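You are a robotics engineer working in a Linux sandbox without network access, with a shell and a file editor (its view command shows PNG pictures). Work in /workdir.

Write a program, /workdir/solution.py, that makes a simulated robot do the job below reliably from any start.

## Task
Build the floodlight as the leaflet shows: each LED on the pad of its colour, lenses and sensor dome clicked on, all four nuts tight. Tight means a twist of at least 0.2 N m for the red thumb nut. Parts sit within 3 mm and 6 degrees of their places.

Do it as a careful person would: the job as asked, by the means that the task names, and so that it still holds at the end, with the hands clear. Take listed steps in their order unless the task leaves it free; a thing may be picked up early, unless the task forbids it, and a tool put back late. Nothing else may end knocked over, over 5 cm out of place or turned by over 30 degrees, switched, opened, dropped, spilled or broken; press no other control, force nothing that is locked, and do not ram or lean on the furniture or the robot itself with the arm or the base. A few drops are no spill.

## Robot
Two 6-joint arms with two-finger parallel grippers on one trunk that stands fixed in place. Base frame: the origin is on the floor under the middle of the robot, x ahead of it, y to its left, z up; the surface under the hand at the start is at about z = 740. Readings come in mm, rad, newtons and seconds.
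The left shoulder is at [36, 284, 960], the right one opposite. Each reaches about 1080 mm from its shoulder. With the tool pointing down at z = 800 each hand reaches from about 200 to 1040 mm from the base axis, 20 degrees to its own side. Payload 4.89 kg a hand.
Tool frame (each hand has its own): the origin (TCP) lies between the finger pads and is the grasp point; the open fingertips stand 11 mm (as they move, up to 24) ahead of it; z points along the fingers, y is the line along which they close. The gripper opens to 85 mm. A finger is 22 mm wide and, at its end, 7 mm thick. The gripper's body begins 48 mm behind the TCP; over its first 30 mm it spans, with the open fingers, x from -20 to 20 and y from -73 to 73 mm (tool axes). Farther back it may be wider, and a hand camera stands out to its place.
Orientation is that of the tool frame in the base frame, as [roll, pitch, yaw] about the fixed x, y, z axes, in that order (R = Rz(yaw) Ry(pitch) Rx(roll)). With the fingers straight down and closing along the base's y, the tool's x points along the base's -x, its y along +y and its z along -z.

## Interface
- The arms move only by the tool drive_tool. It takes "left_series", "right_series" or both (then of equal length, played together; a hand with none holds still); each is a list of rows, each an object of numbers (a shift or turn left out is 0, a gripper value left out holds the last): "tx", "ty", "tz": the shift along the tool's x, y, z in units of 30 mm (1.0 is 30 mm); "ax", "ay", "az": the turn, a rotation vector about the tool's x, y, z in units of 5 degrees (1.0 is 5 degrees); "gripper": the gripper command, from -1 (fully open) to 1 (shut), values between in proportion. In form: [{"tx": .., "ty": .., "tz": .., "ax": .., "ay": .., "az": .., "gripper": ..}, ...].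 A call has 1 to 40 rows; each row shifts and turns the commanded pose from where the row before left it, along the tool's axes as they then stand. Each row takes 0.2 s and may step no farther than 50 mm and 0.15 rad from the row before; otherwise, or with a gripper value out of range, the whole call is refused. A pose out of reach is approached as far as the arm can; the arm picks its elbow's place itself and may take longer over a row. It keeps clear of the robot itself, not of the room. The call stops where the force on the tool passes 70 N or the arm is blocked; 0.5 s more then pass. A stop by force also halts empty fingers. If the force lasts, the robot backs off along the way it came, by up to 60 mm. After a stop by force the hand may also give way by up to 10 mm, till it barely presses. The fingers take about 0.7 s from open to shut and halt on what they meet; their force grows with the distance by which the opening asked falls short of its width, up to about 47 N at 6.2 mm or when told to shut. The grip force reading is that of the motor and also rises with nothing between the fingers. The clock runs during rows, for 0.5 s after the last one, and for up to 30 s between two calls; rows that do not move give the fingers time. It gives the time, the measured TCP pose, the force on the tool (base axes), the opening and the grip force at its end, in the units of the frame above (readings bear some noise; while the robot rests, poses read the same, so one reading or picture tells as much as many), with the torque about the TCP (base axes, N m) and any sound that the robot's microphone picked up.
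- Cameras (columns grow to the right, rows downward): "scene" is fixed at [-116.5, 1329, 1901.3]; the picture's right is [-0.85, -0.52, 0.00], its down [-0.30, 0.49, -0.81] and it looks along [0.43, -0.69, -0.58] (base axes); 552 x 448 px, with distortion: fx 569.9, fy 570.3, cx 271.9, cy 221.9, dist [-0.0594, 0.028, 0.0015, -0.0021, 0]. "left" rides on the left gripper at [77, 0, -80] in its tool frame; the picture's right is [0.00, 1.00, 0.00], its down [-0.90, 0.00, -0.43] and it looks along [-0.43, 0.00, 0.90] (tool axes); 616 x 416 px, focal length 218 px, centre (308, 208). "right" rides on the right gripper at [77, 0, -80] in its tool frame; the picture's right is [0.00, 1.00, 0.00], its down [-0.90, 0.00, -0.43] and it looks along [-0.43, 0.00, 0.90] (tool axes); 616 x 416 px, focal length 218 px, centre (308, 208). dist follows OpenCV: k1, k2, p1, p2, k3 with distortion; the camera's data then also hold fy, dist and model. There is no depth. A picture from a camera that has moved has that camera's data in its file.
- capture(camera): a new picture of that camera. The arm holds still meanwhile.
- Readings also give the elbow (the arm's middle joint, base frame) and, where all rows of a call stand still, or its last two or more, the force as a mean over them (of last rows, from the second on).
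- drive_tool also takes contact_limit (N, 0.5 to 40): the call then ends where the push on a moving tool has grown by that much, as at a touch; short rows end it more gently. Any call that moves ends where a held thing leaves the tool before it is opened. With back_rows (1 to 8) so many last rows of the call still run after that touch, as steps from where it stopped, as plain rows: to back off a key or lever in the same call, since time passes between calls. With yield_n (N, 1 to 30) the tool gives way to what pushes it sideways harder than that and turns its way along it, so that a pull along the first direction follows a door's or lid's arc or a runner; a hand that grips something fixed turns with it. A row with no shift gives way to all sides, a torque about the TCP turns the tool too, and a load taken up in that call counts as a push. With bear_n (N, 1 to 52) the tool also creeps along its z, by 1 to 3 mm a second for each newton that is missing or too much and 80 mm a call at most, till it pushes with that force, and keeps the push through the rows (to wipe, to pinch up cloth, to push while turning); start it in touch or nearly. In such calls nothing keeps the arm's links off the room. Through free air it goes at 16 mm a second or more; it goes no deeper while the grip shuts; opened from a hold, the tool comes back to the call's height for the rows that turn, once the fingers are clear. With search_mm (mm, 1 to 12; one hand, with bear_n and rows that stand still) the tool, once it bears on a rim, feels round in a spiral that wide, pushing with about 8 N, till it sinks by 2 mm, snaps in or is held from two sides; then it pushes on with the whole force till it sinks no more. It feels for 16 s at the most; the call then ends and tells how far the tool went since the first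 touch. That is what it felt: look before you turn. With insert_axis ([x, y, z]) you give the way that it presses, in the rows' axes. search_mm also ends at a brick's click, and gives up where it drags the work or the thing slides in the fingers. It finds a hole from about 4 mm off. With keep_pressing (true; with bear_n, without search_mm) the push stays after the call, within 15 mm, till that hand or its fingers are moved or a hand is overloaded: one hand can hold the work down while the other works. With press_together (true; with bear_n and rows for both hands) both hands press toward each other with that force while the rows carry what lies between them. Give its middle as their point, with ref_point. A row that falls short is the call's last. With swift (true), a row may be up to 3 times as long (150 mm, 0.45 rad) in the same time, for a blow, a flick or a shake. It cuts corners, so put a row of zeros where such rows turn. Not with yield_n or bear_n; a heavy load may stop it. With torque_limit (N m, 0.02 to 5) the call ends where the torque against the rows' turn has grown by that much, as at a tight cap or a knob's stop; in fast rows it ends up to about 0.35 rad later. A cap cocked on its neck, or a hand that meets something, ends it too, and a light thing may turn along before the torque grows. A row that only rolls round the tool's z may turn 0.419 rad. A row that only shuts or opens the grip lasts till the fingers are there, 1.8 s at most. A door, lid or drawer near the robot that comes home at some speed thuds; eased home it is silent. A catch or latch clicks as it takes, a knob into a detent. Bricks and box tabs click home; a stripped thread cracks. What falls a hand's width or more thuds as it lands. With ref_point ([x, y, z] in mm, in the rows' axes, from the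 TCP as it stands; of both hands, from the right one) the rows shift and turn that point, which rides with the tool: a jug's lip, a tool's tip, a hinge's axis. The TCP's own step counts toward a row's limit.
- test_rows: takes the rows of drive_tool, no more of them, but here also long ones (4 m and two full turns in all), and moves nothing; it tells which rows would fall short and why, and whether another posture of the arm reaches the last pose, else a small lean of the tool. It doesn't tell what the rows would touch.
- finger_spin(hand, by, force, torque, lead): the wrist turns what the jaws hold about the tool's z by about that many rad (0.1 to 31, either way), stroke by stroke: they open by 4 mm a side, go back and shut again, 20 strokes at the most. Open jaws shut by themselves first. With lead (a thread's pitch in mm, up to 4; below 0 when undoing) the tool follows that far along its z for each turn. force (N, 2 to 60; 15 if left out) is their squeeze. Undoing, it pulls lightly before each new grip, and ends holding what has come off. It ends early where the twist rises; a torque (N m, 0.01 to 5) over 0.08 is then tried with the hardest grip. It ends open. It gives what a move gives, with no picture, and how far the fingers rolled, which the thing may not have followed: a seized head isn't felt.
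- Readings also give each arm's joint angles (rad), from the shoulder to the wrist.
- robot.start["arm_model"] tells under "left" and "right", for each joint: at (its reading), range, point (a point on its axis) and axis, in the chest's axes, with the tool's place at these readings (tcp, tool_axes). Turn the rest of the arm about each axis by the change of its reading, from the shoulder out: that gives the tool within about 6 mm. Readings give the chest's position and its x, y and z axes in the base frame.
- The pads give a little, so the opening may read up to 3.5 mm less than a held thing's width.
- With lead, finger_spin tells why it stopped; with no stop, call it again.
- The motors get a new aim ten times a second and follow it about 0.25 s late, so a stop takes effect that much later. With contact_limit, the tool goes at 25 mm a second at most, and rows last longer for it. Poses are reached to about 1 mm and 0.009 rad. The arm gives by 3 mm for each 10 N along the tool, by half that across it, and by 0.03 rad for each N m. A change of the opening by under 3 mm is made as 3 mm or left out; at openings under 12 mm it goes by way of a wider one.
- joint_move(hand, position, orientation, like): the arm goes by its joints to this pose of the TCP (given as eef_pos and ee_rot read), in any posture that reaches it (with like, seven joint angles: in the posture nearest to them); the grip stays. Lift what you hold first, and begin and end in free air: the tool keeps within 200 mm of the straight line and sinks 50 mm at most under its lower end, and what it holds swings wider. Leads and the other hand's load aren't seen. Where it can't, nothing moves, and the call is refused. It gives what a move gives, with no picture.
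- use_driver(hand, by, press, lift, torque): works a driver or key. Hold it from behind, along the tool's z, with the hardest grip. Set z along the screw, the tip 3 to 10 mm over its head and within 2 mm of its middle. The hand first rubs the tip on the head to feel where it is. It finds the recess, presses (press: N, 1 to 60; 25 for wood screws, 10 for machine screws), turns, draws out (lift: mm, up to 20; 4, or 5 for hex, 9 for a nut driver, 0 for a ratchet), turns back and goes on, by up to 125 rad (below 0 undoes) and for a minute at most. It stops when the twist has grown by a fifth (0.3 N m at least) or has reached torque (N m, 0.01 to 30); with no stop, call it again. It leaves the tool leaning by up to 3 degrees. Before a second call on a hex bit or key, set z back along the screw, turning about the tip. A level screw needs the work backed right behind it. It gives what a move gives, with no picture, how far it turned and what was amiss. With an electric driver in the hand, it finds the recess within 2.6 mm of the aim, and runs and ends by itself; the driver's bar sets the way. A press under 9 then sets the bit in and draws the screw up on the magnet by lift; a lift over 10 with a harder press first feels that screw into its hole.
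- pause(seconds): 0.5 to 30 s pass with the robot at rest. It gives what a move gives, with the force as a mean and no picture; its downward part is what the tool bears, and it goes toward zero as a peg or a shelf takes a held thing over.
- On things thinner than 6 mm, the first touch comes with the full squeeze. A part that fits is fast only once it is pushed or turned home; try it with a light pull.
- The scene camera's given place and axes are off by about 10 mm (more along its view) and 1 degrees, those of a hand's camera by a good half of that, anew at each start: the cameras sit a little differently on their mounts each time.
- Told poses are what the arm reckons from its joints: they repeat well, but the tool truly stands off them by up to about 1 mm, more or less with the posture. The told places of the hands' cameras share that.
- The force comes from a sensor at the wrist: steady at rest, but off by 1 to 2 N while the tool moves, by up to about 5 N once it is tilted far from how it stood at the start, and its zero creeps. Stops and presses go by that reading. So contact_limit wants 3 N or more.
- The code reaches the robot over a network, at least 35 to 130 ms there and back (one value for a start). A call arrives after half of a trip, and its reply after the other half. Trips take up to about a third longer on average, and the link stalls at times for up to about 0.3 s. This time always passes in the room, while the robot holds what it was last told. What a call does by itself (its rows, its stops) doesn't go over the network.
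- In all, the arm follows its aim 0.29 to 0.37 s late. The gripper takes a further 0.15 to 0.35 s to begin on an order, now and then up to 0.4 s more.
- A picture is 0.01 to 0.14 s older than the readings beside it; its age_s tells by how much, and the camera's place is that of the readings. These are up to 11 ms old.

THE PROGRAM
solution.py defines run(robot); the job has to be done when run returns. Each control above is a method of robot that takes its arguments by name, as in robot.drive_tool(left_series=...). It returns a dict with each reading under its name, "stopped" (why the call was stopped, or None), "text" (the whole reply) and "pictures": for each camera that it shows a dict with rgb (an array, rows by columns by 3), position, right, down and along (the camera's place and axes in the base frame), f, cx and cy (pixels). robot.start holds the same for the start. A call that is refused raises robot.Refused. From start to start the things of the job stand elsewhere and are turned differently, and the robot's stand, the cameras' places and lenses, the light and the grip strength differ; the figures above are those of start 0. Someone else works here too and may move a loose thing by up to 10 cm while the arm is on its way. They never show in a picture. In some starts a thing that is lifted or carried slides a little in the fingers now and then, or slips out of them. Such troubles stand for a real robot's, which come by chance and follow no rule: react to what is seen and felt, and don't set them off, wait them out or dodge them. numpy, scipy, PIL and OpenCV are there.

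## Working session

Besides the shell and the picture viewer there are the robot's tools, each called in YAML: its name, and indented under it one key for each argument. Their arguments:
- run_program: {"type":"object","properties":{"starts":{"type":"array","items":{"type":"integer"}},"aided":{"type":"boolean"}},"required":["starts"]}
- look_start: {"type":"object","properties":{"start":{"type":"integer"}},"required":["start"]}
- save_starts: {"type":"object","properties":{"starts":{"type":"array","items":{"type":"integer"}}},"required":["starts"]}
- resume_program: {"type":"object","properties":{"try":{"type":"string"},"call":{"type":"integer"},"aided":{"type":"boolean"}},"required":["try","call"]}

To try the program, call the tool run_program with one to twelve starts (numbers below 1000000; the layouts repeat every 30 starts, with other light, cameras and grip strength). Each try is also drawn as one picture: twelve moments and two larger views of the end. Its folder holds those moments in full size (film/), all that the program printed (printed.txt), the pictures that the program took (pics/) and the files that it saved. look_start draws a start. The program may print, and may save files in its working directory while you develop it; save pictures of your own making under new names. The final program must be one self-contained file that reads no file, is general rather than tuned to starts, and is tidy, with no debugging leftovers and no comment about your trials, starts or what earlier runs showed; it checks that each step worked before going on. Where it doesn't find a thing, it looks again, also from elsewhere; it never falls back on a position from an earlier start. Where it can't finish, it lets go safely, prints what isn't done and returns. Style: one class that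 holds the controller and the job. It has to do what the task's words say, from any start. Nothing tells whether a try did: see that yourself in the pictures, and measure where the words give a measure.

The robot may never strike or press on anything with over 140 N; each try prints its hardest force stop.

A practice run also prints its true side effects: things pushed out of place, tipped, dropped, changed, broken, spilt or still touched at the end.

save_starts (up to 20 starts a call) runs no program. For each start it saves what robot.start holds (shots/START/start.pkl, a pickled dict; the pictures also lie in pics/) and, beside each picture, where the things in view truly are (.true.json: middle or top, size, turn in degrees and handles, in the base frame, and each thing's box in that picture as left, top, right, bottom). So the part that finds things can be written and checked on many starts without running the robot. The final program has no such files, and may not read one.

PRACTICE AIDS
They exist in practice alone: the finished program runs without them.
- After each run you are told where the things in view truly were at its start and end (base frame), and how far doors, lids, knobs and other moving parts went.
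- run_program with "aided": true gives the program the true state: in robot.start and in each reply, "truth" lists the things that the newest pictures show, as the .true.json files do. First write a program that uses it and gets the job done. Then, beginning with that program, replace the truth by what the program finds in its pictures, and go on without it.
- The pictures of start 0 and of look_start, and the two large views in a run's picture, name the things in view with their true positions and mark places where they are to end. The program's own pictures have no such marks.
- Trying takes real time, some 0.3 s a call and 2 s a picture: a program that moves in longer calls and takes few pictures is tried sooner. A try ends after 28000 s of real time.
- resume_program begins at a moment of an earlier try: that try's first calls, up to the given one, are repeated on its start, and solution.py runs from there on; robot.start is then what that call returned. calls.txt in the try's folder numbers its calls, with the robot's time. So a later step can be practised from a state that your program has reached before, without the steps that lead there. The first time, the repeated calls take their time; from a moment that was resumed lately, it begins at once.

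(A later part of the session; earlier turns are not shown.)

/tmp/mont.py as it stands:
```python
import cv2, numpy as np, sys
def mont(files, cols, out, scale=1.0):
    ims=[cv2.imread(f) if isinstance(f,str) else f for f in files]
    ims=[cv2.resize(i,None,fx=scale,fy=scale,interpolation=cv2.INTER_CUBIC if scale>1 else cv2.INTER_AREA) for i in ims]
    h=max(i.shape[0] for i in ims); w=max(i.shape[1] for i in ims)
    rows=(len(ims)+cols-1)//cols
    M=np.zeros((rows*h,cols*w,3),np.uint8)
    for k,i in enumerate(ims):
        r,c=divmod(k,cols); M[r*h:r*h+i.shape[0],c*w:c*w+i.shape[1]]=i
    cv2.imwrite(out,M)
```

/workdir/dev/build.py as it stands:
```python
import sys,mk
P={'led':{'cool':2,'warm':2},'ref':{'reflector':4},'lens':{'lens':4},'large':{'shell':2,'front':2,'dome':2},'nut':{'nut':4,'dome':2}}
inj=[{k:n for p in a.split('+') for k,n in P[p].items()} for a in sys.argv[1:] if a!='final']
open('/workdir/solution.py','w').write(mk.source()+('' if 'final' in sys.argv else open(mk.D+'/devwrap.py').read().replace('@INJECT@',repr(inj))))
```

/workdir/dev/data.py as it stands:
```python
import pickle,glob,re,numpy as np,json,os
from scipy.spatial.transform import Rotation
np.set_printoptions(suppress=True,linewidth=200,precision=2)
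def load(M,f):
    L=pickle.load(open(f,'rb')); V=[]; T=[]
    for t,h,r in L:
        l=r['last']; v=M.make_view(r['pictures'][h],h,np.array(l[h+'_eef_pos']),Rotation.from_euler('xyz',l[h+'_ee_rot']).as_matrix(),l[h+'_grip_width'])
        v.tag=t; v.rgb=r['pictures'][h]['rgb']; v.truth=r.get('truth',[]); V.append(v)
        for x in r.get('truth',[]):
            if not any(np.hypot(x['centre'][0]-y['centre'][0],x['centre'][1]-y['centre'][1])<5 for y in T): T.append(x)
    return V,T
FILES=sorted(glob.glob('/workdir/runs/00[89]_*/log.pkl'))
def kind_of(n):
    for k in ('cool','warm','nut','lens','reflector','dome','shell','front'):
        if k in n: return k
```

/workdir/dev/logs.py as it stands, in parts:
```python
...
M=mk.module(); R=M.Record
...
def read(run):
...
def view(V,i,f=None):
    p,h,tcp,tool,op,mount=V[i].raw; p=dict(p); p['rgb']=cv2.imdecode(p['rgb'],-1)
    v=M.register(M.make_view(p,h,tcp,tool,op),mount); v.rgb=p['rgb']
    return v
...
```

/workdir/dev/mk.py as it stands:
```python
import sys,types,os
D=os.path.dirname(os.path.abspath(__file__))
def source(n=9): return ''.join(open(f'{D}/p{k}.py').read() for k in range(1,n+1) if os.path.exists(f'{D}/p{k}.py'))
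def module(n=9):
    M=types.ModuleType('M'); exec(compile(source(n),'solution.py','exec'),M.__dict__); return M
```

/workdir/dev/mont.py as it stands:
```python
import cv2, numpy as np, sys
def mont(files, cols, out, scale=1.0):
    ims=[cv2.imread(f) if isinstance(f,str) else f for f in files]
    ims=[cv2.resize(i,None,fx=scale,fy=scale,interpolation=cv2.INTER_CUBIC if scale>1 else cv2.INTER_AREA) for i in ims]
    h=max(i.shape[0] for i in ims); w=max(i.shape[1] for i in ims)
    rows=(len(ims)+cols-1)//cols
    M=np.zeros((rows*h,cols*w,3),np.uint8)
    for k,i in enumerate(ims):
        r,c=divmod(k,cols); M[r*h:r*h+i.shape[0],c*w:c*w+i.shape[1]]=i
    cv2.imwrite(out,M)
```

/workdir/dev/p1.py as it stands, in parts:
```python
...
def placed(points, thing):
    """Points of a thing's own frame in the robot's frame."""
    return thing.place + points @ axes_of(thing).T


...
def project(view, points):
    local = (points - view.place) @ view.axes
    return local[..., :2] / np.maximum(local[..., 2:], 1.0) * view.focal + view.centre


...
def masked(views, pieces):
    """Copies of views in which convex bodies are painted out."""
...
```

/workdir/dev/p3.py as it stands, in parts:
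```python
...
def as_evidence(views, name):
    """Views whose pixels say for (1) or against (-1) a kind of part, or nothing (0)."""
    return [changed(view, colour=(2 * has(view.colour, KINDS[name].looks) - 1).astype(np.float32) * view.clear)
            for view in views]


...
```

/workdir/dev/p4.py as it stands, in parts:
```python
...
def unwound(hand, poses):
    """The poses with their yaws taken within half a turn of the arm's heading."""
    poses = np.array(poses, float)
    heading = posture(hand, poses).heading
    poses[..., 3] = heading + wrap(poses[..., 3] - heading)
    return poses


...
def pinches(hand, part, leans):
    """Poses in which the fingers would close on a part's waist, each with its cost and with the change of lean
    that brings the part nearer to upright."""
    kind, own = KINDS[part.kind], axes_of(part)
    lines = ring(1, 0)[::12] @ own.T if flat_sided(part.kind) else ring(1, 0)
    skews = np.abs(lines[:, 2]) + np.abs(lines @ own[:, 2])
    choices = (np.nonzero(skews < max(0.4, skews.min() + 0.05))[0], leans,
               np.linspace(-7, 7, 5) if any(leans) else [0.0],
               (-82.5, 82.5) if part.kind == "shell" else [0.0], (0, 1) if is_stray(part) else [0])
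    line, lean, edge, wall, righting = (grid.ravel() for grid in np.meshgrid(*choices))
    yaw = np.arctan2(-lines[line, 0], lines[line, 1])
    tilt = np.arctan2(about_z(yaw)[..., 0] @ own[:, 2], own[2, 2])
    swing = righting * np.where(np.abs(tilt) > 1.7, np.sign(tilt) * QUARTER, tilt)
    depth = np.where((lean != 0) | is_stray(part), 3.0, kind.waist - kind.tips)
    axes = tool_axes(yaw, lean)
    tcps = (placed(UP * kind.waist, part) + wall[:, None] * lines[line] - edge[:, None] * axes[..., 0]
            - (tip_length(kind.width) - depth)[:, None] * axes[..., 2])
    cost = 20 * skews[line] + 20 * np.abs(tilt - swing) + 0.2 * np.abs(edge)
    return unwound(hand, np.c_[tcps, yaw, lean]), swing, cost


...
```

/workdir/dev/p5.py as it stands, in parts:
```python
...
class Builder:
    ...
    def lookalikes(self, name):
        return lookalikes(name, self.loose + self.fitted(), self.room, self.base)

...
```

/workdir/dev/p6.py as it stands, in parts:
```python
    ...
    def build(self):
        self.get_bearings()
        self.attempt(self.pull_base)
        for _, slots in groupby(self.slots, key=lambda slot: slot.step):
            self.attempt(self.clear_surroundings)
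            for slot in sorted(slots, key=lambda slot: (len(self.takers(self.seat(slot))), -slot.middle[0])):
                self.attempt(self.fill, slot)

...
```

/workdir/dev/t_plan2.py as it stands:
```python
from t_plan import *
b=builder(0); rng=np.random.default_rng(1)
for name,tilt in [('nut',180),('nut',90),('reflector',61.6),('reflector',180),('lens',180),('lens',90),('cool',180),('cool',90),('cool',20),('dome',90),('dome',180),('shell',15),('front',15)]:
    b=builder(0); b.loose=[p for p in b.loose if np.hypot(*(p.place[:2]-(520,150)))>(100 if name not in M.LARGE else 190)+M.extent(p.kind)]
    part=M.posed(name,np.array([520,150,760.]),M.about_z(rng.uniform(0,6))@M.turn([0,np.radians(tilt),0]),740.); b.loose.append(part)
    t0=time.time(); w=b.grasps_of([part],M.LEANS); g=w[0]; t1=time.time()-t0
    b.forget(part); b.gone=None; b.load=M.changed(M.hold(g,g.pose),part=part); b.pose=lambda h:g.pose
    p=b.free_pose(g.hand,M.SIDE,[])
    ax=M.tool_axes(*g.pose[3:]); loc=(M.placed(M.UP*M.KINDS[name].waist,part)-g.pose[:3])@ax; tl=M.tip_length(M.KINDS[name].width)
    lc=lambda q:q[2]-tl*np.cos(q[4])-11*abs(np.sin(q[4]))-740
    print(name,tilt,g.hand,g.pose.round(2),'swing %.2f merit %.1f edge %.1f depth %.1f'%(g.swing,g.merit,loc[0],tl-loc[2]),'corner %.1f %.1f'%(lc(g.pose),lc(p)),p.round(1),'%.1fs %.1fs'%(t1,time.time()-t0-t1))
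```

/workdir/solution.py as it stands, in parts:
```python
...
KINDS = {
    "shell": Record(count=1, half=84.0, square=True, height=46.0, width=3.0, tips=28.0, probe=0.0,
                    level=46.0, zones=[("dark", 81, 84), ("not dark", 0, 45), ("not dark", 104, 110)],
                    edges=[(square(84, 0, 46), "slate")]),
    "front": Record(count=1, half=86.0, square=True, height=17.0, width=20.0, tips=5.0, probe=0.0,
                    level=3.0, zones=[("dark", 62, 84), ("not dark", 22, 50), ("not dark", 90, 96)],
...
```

```bash
cd /workdir/dev && python - <<'EOF'
s=open('p4.py').read()
s=s.replace('''    cost = 20 * skews[line] + 20 * np.abs(tilt - swing) + 0.2 * np.abs(edge)
    return unwound(hand, np.c_[tcps, yaw, lean]), swing, cost
''','''    cost = 20 * skews[line] + 20 * np.abs(tilt - swing) + 10 * (lean + swing) ** 2 + 0.2 * np.abs(edge)
    return unwound(hand, np.c_[tcps, yaw, lean]), swing, np.where(np.abs(lean + swing) < 0.92, cost, np.inf)
''')
open('p4.py','w').write(s)
EOF
python t_plan2.py | cut -c1-150; python build.py led+ref+lens+large+nut
```

```text
nut 180 right [516.88 161.66 764.28   1.83  -0.9 ] swing 1.57 merit -41.1 edge -8.0 depth 2.2 corner 0.8 -1.1 [502.8 152.8 764.5   0.8   0.7] 1.0s 0.0
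nut 90 right [528.35 140.48 771.11   2.23   0.67] swing -1.57 merit -15.6 edge 3.5 depth 3.0 corner 5.5 -2.0 [516.8 163.2 761.6   2.4  -0.9] 0.2s 0.0s
reflector 61.6 right [531.95 164.65 780.05   0.92  -0.45] swing 1.07 merit 1.7 edge 0.0 depth 3.0 corner 16.2 20.1 [507.5 142.5 783.7   0.8   0.6] 0.2
reflector 180 left [529.9  150.   762.56   0.    -0.9 ] swing 1.57 merit -40.8 edge -8.8 depth 1.6 corner 0.8 11.4 [508.7 151.7 774.9  -0.3   0.7] 0.8
lens 180 left [512.1  152.12 763.36  -0.26   0.8 ] swing -1.57 merit -39.7 edge 8.2 depth 1.8 corner 0.7 10.3 [532.3 145.4 773.2  -0.3  -0.8] 1.0s 0.0
lens 90 left [506.47 160.28 775.16  -0.65   0.8 ] swing -1.57 merit -5.8 edge -3.5 depth 3.0 corner 12.5 0.8 [510.2 150.  763.6   0.   -0.8] 0.2s 0.0s
cool 180 left [522.87 138.92 764.02  -1.32  -0.9 ] swing 1.57 merit -36.7 edge -7.0 depth 3.0 corner 1.0 4.5 [497.6 139.7 769.4  -0.3   0.7] 0.1s 0.0s
cool 90 left [505.04 162.26 767.03  -0.69   0.8 ] swing -1.57 merit -5.5 edge -7.0 depth 3.0 corner 3.0 1.1 [509.  150.  765.3  -0.   -0.8] 0.0s 0.0s
cool 20 left [516.54 149.46 771.96   0.16   0.  ] swing -0.35 merit 9.3 edge -3.5 depth 3.0 corner 8.8 0.6 [518.5 149.1 766.1  -0.3  -0.3] 0.1s 0.0s
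dome 90 left [533.3  151.58 765.13   0.13  -0.9 ] swing 1.57 merit -5.1 edge 3.5 depth 3.0 corner 1.8 0.5 [520.2 152.6 765.9  -0.3   0.7] 0.2s 0.0s
dome 180 right [508.22 140.96 771.42   0.65   0.8 ] swing -1.57 merit -35.0 edge 0.0 depth 3.0 corner 7.0 5.2 [515.  154.4 769.8   1.6  -0.8] 0.9s 0.0
shell 15 left [510.49 231.98 813.67   0.09   0.  ] swing -0.26 merit 11.2 edge 0.0 depth 3.0 corner 49.7 26.3 [454.2 307.5 792.3   0.   -0.3] 0.1s 0.0
front 15 left [519.85 150.36 793.13  -1.18   0.  ] swing -0.26 merit 10.5 edge 0.0 depth 3.0 corner 28.9 4.6 [456.9 223.5 770.8  -0.3  -0.3] 0.7s 0.0s
```

run_program:
  starts: [90,91,92]
  aided: true

```text
start 90: the program ran to its end; ended at 1992 s after 1035 calls; force stops 0; side effects: none; picture: runs/021_start90/film.png
truly, at the start (base frame, mm): warm flood led middle [532.0, -12.0, 746.0], turned 114.0 degrees; flood reflector middle [831.0, 483.0, 756.0], turned 98.0 degrees; cool flood led middle [637.0, 283.0, 746.0], turned -105.0 degrees; flood reflector middle [743.0, 453.0, 756.0], turned 120.0 degrees; warm flood led middle [422.0, -175.0, 746.0], turned -83.0 degrees; flood reflector middle [525.0, 71.0, 756.0], turned -35.0 degrees; cool flood led middle [550.0, -102.0, 746.0], turned -117.0 degrees; flood reflector middle [506.0, 292.0, 756.0], turned 80.0 degrees; floodlight shell middle [813.0, 237.0, 763.0], turned -68.0 degrees; floodlight front middle [795.0, -215.0, 748.0], turned -90.0 degrees; flood lens middle [637.0, -250.0, 745.0], turned 28.0 degrees; red thumb nut middle [615.0, 375.0, 747.0], turned 108.0 degrees; flood lens middle [430.0, -109.0, 745.0], turned 87.0 degrees; red thumb nut middle [602.0, 209.0, 747.0], turned -15.0 degrees; flood lens middle [750.0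, -371.0, 745.0], turned -92.0 degrees; red thumb nut middle [786.0, -453.0, 747.0], turned 96.0 degrees
truly, at the end (base frame, mm): warm flood led middle [736.0, -21.0, 776.0], turned 90.0 degrees; flood reflector middle [831.0, 483.0, 756.0], turned 98.0 degrees; cool flood led middle [664.0, -21.0, 776.0], turned -90.0 degrees; flood reflector middle [743.0, 453.0, 756.0], turned 120.0 degrees; warm flood led middle [664.0, 51.0, 776.0], turned -90.0 degrees; flood reflector middle [736.0, -20.0, 791.0], turned -13.0 degrees; cool flood led middle [736.0, 51.0, 776.0], turned -90.0 degrees; flood reflector middle [671.0, 169.0, 758.0], turned 177.0 degrees; floodlight shell middle [813.0, 237.0, 763.0], turned -68.0 degrees; floodlight front middle [795.0, -215.0, 748.0], turned -90.0 degrees; flood lens middle [637.0, -250.0, 745.0], turned 28.0 degrees; red thumb nut middle [615.0, 375.0, 747.0], turned 108.0 degrees; flood lens middle [430.0, -109.0, 745.0], turned 87.0 degrees; red thumb nut middle [602.0, 209.0, 747.0], turned -15.0 degrees; flood lens middle [750.0, -371.0, 745.0], turned -92.0 degrees; red thumb nut middle [815.0, -405.0, 747.0], turned 125.0 degrees
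Stopped: the step failed each time. Not fitted: reflector, reflector, reflector, lens, lens, lens, lens, shell, front, nut, nut, nut, nut, dome.
calls 1035 sim 1992 s real 1262 s retries 15

start 91: the program ran to its end; ended at 1439 s after 770 calls; force stops 1, the hardest at 70 N; side effects: none; picture: runs/021_start91/film.png
truly, at the start (base frame, mm): warm flood led middle [580.0, 85.0, 746.0], turned -135.0 degrees; flood reflector middle [532.0, 184.0, 756.0], turned 59.0 degrees; cool flood led middle [443.0, 170.0, 746.0], turned -1.0 degrees; flood reflector middle [644.0, 454.0, 756.0], turned 114.0 degrees; warm flood led middle [590.0, -54.0, 746.0], turned -89.0 degrees; flood reflector middle [679.0, 223.0, 756.0], turned 147.0 degrees; cool flood led middle [468.0, 36.0, 746.0], turned -98.0 degrees; flood reflector middle [886.0, 413.0, 756.0], turned 94.0 degrees; floodlight shell middle [845.0, 245.0, 763.0], turned -90.0 degrees; floodlight front middle [829.0, -230.0, 748.0], turned -99.0 degrees; flood lens middle [609.0, -143.0, 745.0], turned 16.0 degrees; red thumb nut middle [697.0, 352.0, 747.0], turned 54.0 degrees; flood lens middle [527.0, -148.0, 745.0], turned 6.0 degrees; red thumb nut middle [594.0, 315.0, 747.0], turned 101.0 degrees; flood lens middle [566.0, -369.0, 745.0], turned -157.0 degrees; red thumb nut middle [833.0, -398.0, 747.0], turned 107.0 degrees
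truly, at the end (base frame, mm): warm flood led middle [786.0, -21.0, 776.0], turned 0.0 degrees; flood reflector middle [786.0, 51.0, 791.0], turned 77.0 degrees; cool flood led middle [714.0, -21.0, 776.0], turned 0.0 degrees; flood reflector middle [713.0, 51.0, 791.0], turned 98.0 degrees; warm flood led middle [714.0, 51.0, 776.0], turned -90.0 degrees; flood reflector middle [787.0, -21.0, 791.0], turned 155.0 degrees; cool flood led middle [786.0, 51.0, 776.0], turned -90.0 degrees; flood reflector middle [715.0, -21.0, 791.0], turned -7.0 degrees; floodlight shell middle [845.0, 245.0, 763.0], turned -90.0 degrees; floodlight front middle [829.0, -230.0, 748.0], turned -99.0 degrees; flood lens middle [787.0, -21.0, 810.0], turned 1.0 degrees; red thumb nut middle [697.0, 352.0, 747.0], turned 54.0 degrees; flood lens middle [786.0, 51.0, 810.0], turned -11.0 degrees; red thumb nut middle [594.0, 315.0, 747.0], turned 101.0 degrees; flood lens middle [470.0, -178.0, 765.0], turned 105.0 degrees; red thumb nut middle [833.0, -398.0, 747.0], turned 107.0 degrees
Stopped: the step failed each time. Not fitted: lens, lens, shell, front, nut, nut, nut, nut, dome.
calls 770 sim 1439 s real 912 s retries 20

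start 92: the program ran to its end; ended at 1094 s after 540 calls; force stops 0; side effects: none; picture: runs/021_start92/film.png
truly, at the start (base frame, mm): warm flood led middle [517.0, 62.0, 746.0], turned -61.0 degrees; flood reflector middle [643.0, 257.0, 756.0], turned -105.0 degrees; cool flood led middle [599.0, 152.0, 746.0], turned -110.0 degrees; flood reflector middle [487.0, 324.0, 756.0], turned 84.0 degrees; warm flood led middle [847.0, -39.0, 746.0], turned -115.0 degrees; flood reflector middle [489.0, 160.0, 756.0], turned -60.0 degrees; cool flood led middle [513.0, -13.0, 746.0], turned -175.0 degrees; flood reflector middle [619.0, 355.0, 756.0], turned 165.0 degrees; floodlight shell middle [784.0, 243.0, 763.0], turned -89.0 degrees; floodlight front middle [795.0, -215.0, 748.0], turned -90.0 degrees; flood lens middle [545.0, -240.0, 745.0], turned -30.0 degrees; red thumb nut middle [801.0, 425.0, 747.0], turned -81.0 degrees; flood lens middle [628.0, -300.0, 745.0], turned 71.0 degrees; red thumb nut middle [714.0, 381.0, 747.0], turned 33.0 degrees; flood lens middle [650.0, -138.0, 745.0], turned -133.0 degrees; red thumb nut middle [587.0, -389.0, 747.0], turned 173.0 degrees
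truly, at the end (base frame, mm): warm flood led middle [664.0, 51.0, 776.0], turned 0.0 degrees; flood reflector middle [736.0, -21.0, 791.0], turned -106.0 degrees; cool flood led middle [736.0, 51.0, 776.0], turned -90.0 degrees; flood reflector middle [487.0, 324.0, 756.0], turned 84.0 degrees; warm flood led middle [736.0, -21.0, 776.0], turned -90.0 degrees; flood reflector middle [722.0, 123.0, 758.0], turned -46.0 degrees; cool flood led middle [664.0, -21.0, 776.0], turned 180.0 degrees; flood reflector middle [590.0, 474.0, 756.0], turned -169.0 degrees; floodlight shell middle [424.0, 106.0, 763.0], turned -105.0 degrees; floodlight front middle [795.0, -215.0, 748.0], turned -90.0 degrees; flood lens middle [545.0, -240.0, 745.0], turned -30.0 degrees; red thumb nut middle [801.0, 425.0, 747.0], turned -81.0 degrees; flood lens middle [628.0, -300.0, 745.0], turned 71.0 degrees; red thumb nut middle [714.0, 381.0, 747.0], turned 33.0 degrees; flood lens middle [650.0, -138.0, 745.0], turned -133.0 degrees; red thumb nut middle [587.0, -389.0, 747.0], turned 173.0 degrees
Stopped: the step failed each time. Not fitted: reflector, reflector, reflector, lens, lens, lens, lens, shell, front, nut, nut, nut, nut, dome.
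calls 540 sim 1094 s real 679 s retries 15
```

```bash
cd /workdir/runs && cat > /workdir/dev/ev.sh <<'EOF'
#!/bin/bash
# events of a run
grep -E "INJECT|again|^!|> shift_aside|> fasten|< check False" /workdir/runs/$1/trace.txt | grep -v '^PRINT' | sed -e 's/\.0\b//g' -e 's/\(\.[0-9]\)[0-9]\b/\1/g' -e 's/, /,/g' -e 's/near \[[^]]*\] //' | cut -c1-${2:-170}
EOF
chmod +x /workdir/dev/ev.sh; for s in 90 91 92; do echo == $s; /workdir/dev/ev.sh 021_start$s | uniq | head -44; done
```

```text
== 90
> shift_aside . .
   INJECT cool
! set_in the cool part has slipped out of the fingers
   again 40 cool -> ([654.8,243.1,743.8],'tilt 3','stray',0.5) TRUE [([654,243,746],0)] 1s
   again 45 cool -> ([654.6,243.3,740.1],'tilt 0','upright',0.9) TRUE [([654,243,746],0)] 1s
   INJECT warm
! set_in the warm part has slipped out of the fingers
< check False
   again 59 warm -> ([632.2,14.2,780.7],'tilt 12','stray',0.6) TRUE [([631,14,780],11)] 1s
> shift_aside . .
   again 65 warm -> ([393.9,30.5,740.1],'tilt 0','upright',0.9) TRUE [([393,31,746],0)] 1s
! fill the warm part did not sit right
   INJECT warm
! set_in the warm part has slipped out of the fingers
   again 73 warm -> ([438.3,12.3,745.4],'tilt 14','stray',0.5) TRUE [([438,13,746],0)] 1s
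   again 78 warm -> ([438.4,13.1,740.1],'tilt 0','upright',0.9) TRUE [([438,13,746],0)] 1s
   INJECT reflector
! set_in the reflector part has slipped out of the fingers
< check False
   again 97 reflector -> None TRUE [([671,169,758],61)] 1s
   again 114 reflector -> None TRUE [([671,169,758],61)] 1s
   again 119 reflector -> None TRUE [([671,169,758],61)] 1s
   again 124 reflector -> None TRUE [([671,169,758],61)] 1s
! fill a reflector part is not in sight
< check False
   again 130 reflector -> None TRUE [([671,169,758],61)] 1s
   again 147 reflector -> None TRUE [([671,169,758],61)] 1s
   again 152 reflector -> None TRUE [([671,169,758],61)] 1s
   again 157 reflector -> None TRUE [([671,169,758],61)] 1s
! fill a reflector part is not in sight
< check False
   again 163 reflector -> None TRUE [([671,169,758],61)] 1s
   again 180 reflector -> None TRUE [([671,169,758],61)] 1s
   again 185 reflector -> None TRUE [([671,169,758],61)] 1s
   again 190 reflector -> None TRUE [([671,169,758],61)] 1s
! fill a reflector part is not in sight
< check False
   again 196 reflector -> None TRUE [([671,169,758],61)] 1s
   again 213 reflector -> None TRUE [([671,169,758],61)] 1s
   again 218 reflector -> None TRUE [([671,169,758],61)] 1s
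   again 223 reflector -> None TRUE [([671,169,758],61)] 1s
! fill a reflector part is not in sight
< check False
   again 229 reflector -> None TRUE [([671,169,758],61)] 1s
== 91
   INJECT warm
! set_in the warm part has slipped out of the fingers
   again 27 warm -> ([593.9,63.7,739.9],'tilt 0','upright',0.9) TRUE [([593,64,746],0)] 1s
! pick the fingers did not close on the warm part
   again 34 warm -> ([629.7,101.3,739.9],'tilt 0','upright',0.9) TRUE [([629,102,746],0)] 1s
   INJECT warm
! set_in the warm part has slipped out of the fingers
   again 42 warm -> ([645.2,71.8,756.7],'tilt 98','stray',0.5) TRUE [([644,72,758],90)] 1s
   again 47 warm -> ([644.5,71.8,756.5],'tilt 95','stray',0.5) TRUE [([644,72,758],90)] 1s
> shift_aside . .
! pick the left arm did not get to its goal: stopped in row 17 (left hand): the force on the tool passed its limit at 70 N (the readings are from after the stop); the com
   again 53 warm -> ([577.4,73.4,739.9],'tilt 0','upright',0.9) TRUE [([577,74,746],0)] 1s
   INJECT cool
! set_in the cool part has slipped out of the fingers
   again 66 cool -> ([607.8,46.1,739.9],'tilt 0','upright',0.9) TRUE [([607,46,746],0)] 1s
   INJECT reflector
! feel the reflector part has slipped out of the fingers
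   INJECT reflector
! feel the reflector part has slipped out of the fingers
   INJECT reflector
! set_in the reflector part has slipped out of the fingers
   again 99 reflector -> ([867.1,404.5,755.9],'tilt 180','stray',0.4) TRUE [([865,407,756],180)] 1s
   again 104 reflector -> ([867.3,405.4,755.9],'tilt 180','stray',0.5) TRUE [([865,407,756],180)] 1s
> shift_aside . .
   again 110 reflector -> ([643.8,209.9,757.6],'tilt 62','stray',0.6) TRUE [([642,211,758],61)] 1s
> shift_aside . .
   again 116 reflector -> ([648.9,209.1,739.9],'tilt 0','upright',0.8) TRUE [([648,209,756],0)] 1s
   INJECT reflector
! set_in the reflector part has slipped out of the fingers
   again 124 reflector -> ([636.6,163.5,739.9],'tilt 0','upright',0.7) TRUE [([636,164,756],0)] 1s
   again 129 reflector -> ([636.5,163.5,739.9],'tilt 0','upright',0.8) TRUE [([636,164,756],0)] 1s
   INJECT lens
! feel the lens part has slipped out of the fingers
> fasten right ('lens',[786.9,50.5,803.9]) 1.0945417945350755 0.3
   INJECT lens
! set_in the lens part has slipped out of the fingers
< check False
   again 158 lens -> ([693.6,-124.4,745.4],'tilt 180','stray',0.7) TRUE [([693,-124,745],180)] 2s
   again 163 lens -> ([693.4,-123.8,745.4],'tilt 180','stray',0.7) TRUE [([693,-124,745],180)] 2s
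> shift_aside . .
   again 169 lens -> ([302.5,-214.5,857.8],'tilt 89','stray',0.7) TRUE [([470,-178,765],90)] 2s
   again 174 lens -> ([157.3,-147.6,783.2],'tilt 36','stray',0.9) TRUE [([470,-178,765],90)] 1s
> shift_aside . .
! pick the fingers met something on the way to the lens part
== 92
! set_in the warm part has slipped out of the fingers
< check False
   again 28 warm -> ([675.5,2.8,780.5],'tilt 23','stray',0.5) TRUE [([675,3,780],11)] 1s
   again 33 warm -> ([675.1,3.0,779.9],'tilt 25','stray',0.5) TRUE [([675,3,780],11)] 1s
> shift_aside . .
   INJECT warm
! pick the warm part has slipped out of the fingers
   again 39 warm -> ([675.9,5.1,779.8],'tilt 20','stray',0.5) TRUE [([675,5,779],10)] 1s
> shift_aside . .
   again 45 warm -> ([440.7,-135.3,740.5],'tilt 0','upright',0.9) TRUE [([441,-136,746],0)] 1s
   INJECT cool
! feel the cool part has slipped out of the fingers
   INJECT warm
! set_in the warm part has slipped out of the fingers
   again 68 warm -> ([449.8,-118.4,740.5],'tilt 0','upright',0.9) TRUE [([450,-119,746],0)] 1s
   again 73 warm -> ([450.0,-118.6,740.5],'tilt 0','upright',0.9) TRUE [([450,-119,746],0)] 1s
! pick the fingers did not close on the warm part
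   again 80 warm -> ([375.2,-72.2,745.5],'tilt 19','stray',0.4) TRUE [([375,-72,746],0)] 1s
   again 85 warm -> ([374.8,-71.8,740.5],'tilt 0','upright',0.9) TRUE [([375,-72,746],0)] 1s
   INJECT reflector
! set_in the reflector part has slipped out of the fingers
< check False
   again 104 reflector -> ([727.7,117.8,758.2],'tilt 62','stray',0.9) TRUE [([722,123,758],61)] 1s
   again 109 reflector -> ([726.1,112.5,758.2],'tilt 38','stray',0.8) TRUE [([722,123,758],61)] 1s
> shift_aside . .
   INJECT shell
! put_down the shell part has slipped out of the fingers
   again 116 shell -> ([658.5,248.9,740.5],'tilt 0','upright',0.5) TRUE [([658,250,763],0)] 3s
> shift_aside . .
! shift_aside no hand can take the reflector part
   again 123 reflector -> ([724.8,111.6,760.8],'tilt 45','stray',0.8) TRUE [([722,123,758],61),([590,474,756],180)] 1s
> shift_aside . .
! shift_aside no hand can take the reflector part
   again 128 reflector -> ([724.5,112.7,760.7],'tilt 46','stray',0.8) TRUE [([722,123,758],61),([590,474,756],180)] 1s
> shift_aside . .
! shift_aside no hand can take the reflector part
   again 133 reflector -> ([728.2,113.0,758.2],'tilt 62','stray',0.8) TRUE [([722,123,758],61),([590,474,756],180)] 1s
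> shift_aside . .
! shift_aside no hand can take the reflector part
   again 138 reflector -> ([727.9,112.6,758.2],'tilt 62','stray',0.8) TRUE [([722,123,758],61),([590,474,756],180)] 1s
> shift_aside . .
! shift_aside no hand can take the reflector part
   again 143 reflector -> ([724.8,111.4,761.7],'tilt 47','stray',0.8) TRUE [([722,123,758],61),([590,474,756],180)] 1s
> shift_aside . .
```

```bash
cd /workdir/dev && grep -n "force on the tool passed" -B12 -A3 ../runs/021_start91/trace.txt | cut -c1-190 | head -24; cat > t_ag.py <<'EOF'
from logs import *
from data import kind_of
def truth(V,a):
    T={str(t['centre']):t for i in a.idxs for t in (V[i].truth or []) if kind_of(t['name'])==a.name}
    T=[t for t in T.values() if not any(p.kind==a.name and np.hypot(*(p.place[:2]-t['centre'][:2]))<6 and abs(p.place[2]-t['foot_top_z'][0])<3 for p in a.loose+a.fitted)]
    return min(T,key=lambda t:np.hypot(*(a.near[:2]-t['centre'][:2])),default=None)
def crop(im,c,half,sc):
    A=np.array([[sc,0,(half-c[0])*sc],[0,sc,(half-c[1])*sc]],float); return cv2.warpAffine(im,A,(int(2*half*sc),)*2,flags=cv2.INTER_CUBIC)
if __name__=='__main__':
    ims=[]
    for arg in sys.argv[1:]:
        run,i=arg.split(':'); V,F=read(run); a=[a for a in A if a.idxs[0]==int(i)][0]; t=truth(V,a)
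        vs=[view(V,i) for i in a.idxs]; at=np.array(t['centre']) if t else a.near
        ims+=[crop(v.rgb[:,:,::-1],M.project(v,at),50,2.6) for v in vs]
    mont(ims,5,'m.png')
EOF
python t_ag.py 021_start90:97 021_start92:109 021_start91:104 021_start91:110
```

```text
193-> pick ('left', 'warm', [625.27, 70.77, 765.58, 0.05, 0.8], 50.0, -7.0, -1.66)
194-  147 295s l drive_ 1  [679.5, 19.0, 879.4] F [-0.3, -0.3, 0.0] w 50.4   
195-  148 300s l drive_ 21  [624.9, 70.3, 866.5] F [-0.8, 0.5, 0.9] w 50.4   
196-  149 303s l drive_ 12 {'contact_limit': 4} [625.8, 70.5, 807.3] F [-0.5, 0.4, 0.9] w 50.4   
197-  150 304s l drive_ 2  [625.8, 70.5, 806.9] F [-1.2, 0.2, 1.0] w 50.4   
198-  151 306s l drive_ 2  [625.8, 70.6, 807.8] F [-1.1, 0.6, 0.4] w 50.4   
199-  152 307s l drive_ 2  [625.4, 71.0, 807.0] F [-0.5, 0.8, 0.9] w 50.4   
200-  153 309s l drive_ 9 {'contact_limit': 4} [625.6, 70.8, 765.2] F [-0.8, 0.6, 0.9] w 50.4   
201-  154 310s l drive_ 1  [625.6, 70.8, 765.3] F [-0.7, 0.1, 1.6] w 36.0   
202-   view 52 call 155
203-  156 312s l drive_ 4 {'contact_limit': 10} [625.8, 70.9, 785.7] F [-0.5, 0.7, 0.0] w 36.0   
204-  157 314s l drive_ 5  [624.9, 70.7, 800.5] F [-0.9, 0.5, 0.0] w 36.0   
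205:  158 318s l drive_ 17  [624.7, 70.7, 802.1] F [0.1, -0.2, 0.4] w 36.0 stopped in row 17 (left hand): the force on the tool passed its limit   
206:! pick the left arm did not get to its goal: stopped in row 17 (left hand): the force on the tool passed its limit at 70 N (the readings are from after the stop); the commanded pose is n
207:PRINT Trying again: the left arm did not get to its goal: stopped in row 17 (left hand): the force on the tool passed its limit at 70 N (the readings are from after the stop); the comman
208-> put_down left .
209-  159 320s l drive_ 10  [583.8, 69.9, 826.8] F [0.0, -0.7, 0.9] w 36.0   
210-> feel left [583.98, 69.9, 764.23, -0.52, -0.85] 8
```

View /workdir/dev/m.png

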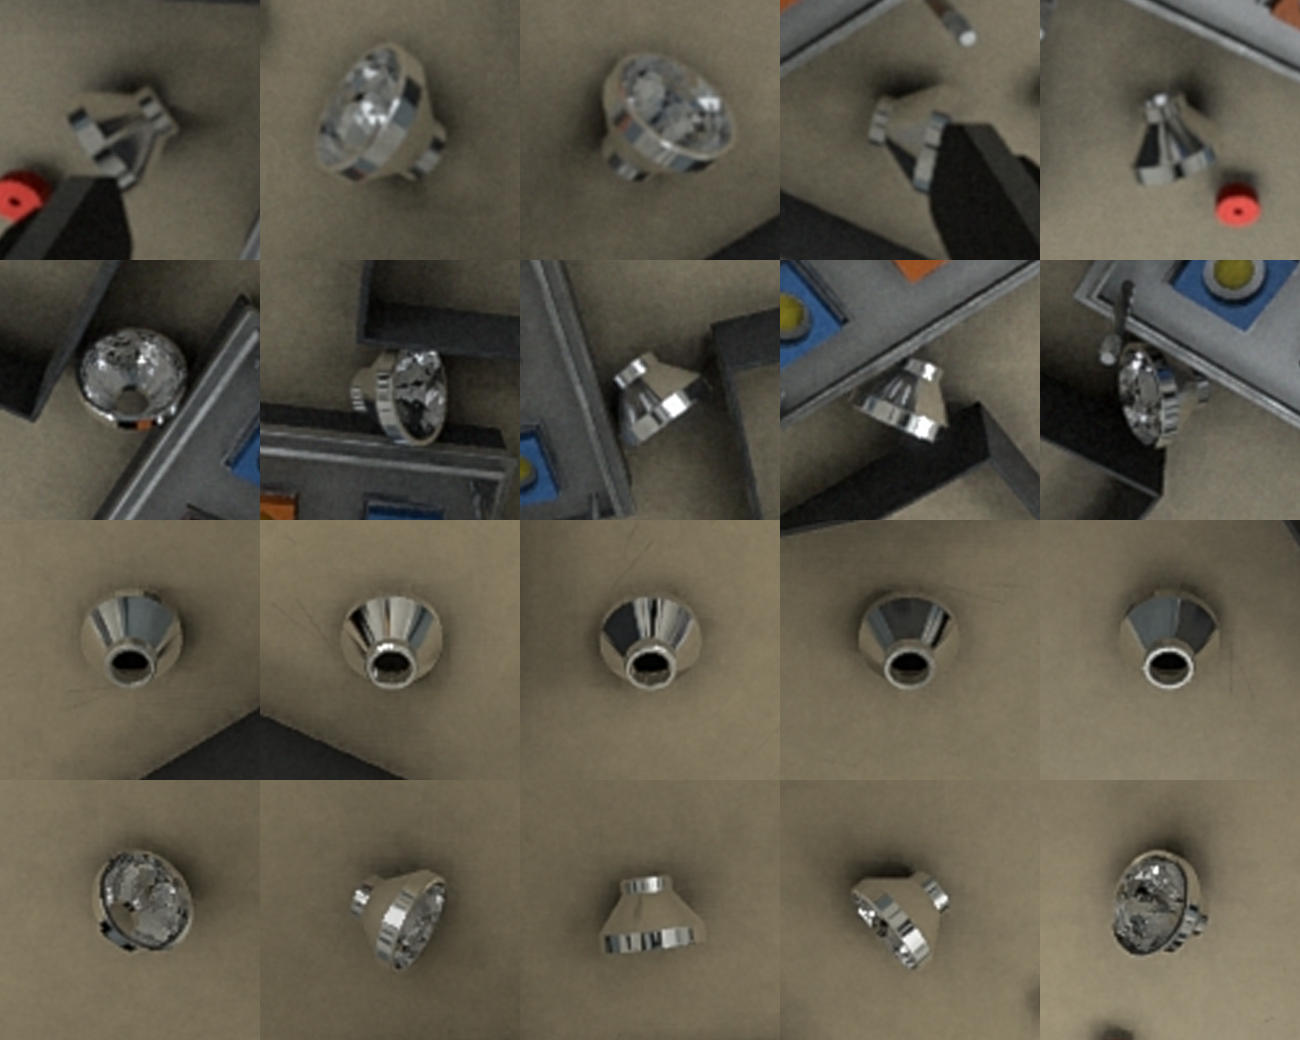

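```bash
cd /workdir/dev && cat > t_ev.py <<'EOF'
from t_ag import *
def overlay(v,ev,part,at,half,sc):
    c=M.project(v,at); im=crop(v.rgb[:,:,::-1],c,half,sc); e=crop(ev.colour,c,half,sc); e=cv2.cvtColor(np.clip(128+120*e,0,255).astype(np.uint8),cv2.COLOR_GRAY2BGR)
    if part is not None:
        for patch,_ in M.KINDS[part.kind].patches:
            h=cv2.convexHull(((M.project(v,M.placed(patch,part))-c+half)*sc).astype(np.int32))
            for o in (im,e): cv2.polylines(o,[h],True,(0,255,0),1)
    return [im,e]
if __name__=='__main__':
    ims=[]
    for arg in sys.argv[2:]:
        run,i=arg.split(':'); V,F=read(run); a=[a for a in A if a.idxs[0]==int(i)][0]; t=truth(V,a)
        vs=[view(V,i) for i in a.idxs]; at=np.array(t['centre']) if t else a.res.place if a.res else a.near
        known=M.lookalikes(a.name,a.loose+a.fitted,a.room,a.base); ev=M.as_evidence(M.masked(vs,known),a.name)
        for k in (0,2,4): ims+=overlay(vs[k],ev[k],a.res,at,int(sys.argv[1]),110/int(sys.argv[1]))
    mont(ims,6,'m.png')
EOF
python t_ev.py 36 021_start90:73 021_start92:33 021_start90:40 021_start91:163 021_start91:169
```

```text
(no output)
```

View /workdir/dev/m.png

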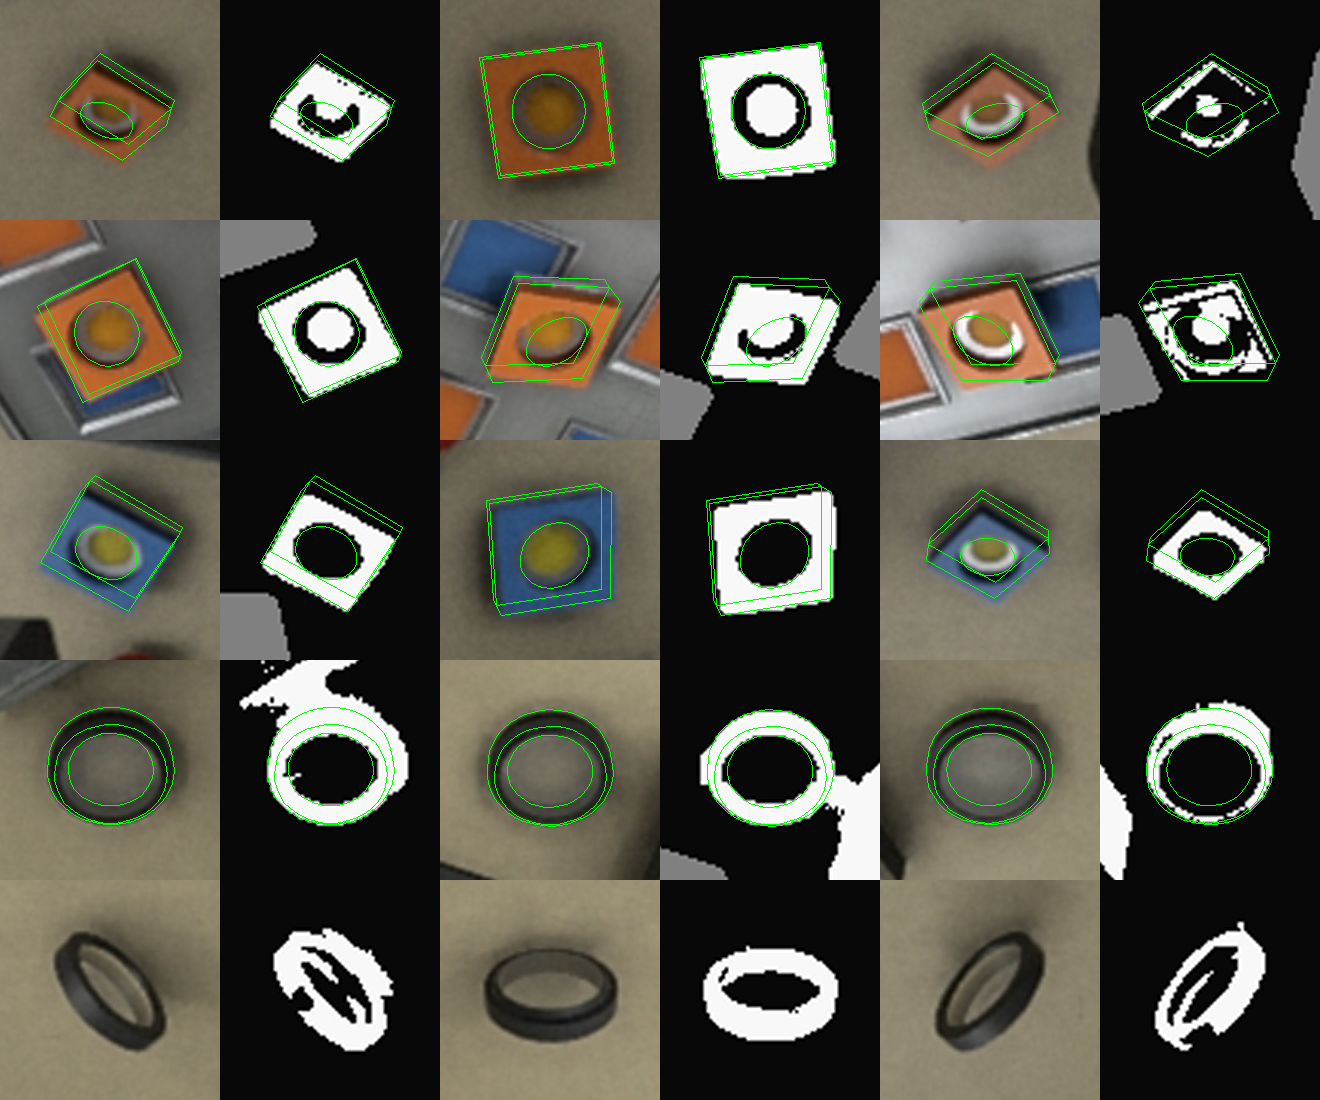

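```bash
cd /workdir/dev && cat > t_ch.py <<'EOF'
from t_ag import *
ims=[]
def maps(c):
    c=cv2.GaussianBlur(c,(0,0),0.8); r,g,b=np.moveaxis(np.log(c+0.08),-1,0)
    light=cv2.GaussianBlur(g,(0,0),0.5); dog=np.abs(light-cv2.GaussianBlur(light,(0,0),2.0))
    return [np.clip((b-r)/0.8,-1,1),np.clip(g/1.2,-1,1),np.clip(cv2.blur(dog,(5,5))/0.08,0,1)]
for arg in sys.argv[1:]:
    run,i,k=arg.split(':'); V,F=read(run); a=[a for a in A if a.idxs[0]==int(i)][0]; t=truth(V,a); v=view(V,a.idxs[int(k)]); c=M.project(v,np.array(t['centre']))
    ims.append(crop(v.rgb[:,:,::-1],c,55,1.6))
    for m in maps(v.colour): ims.append(cv2.applyColorMap(np.clip(128+127*crop(m,c,55,1.6),0,255).astype(np.uint8),cv2.COLORMAP_TURBO))
bar=cv2.applyColorMap(np.tile(np.linspace(0,255,176).astype(np.uint8),(20,1)),cv2.COLORMAP_TURBO); ims[-1][-20:]=bar
mont(ims,8,'m.png')
EOF
python t_ch.py 021_start90:97:0 021_start90:97:3 021_start92:109:0 021_start92:109:1 021_start90:73:4 021_start92:33:4 021_start90:40:4 021_start91:47:1 021_start91:163:0 021_start91:169:0 021_start91:104:0 021_start92:116:2
```

```text
(no output)
```

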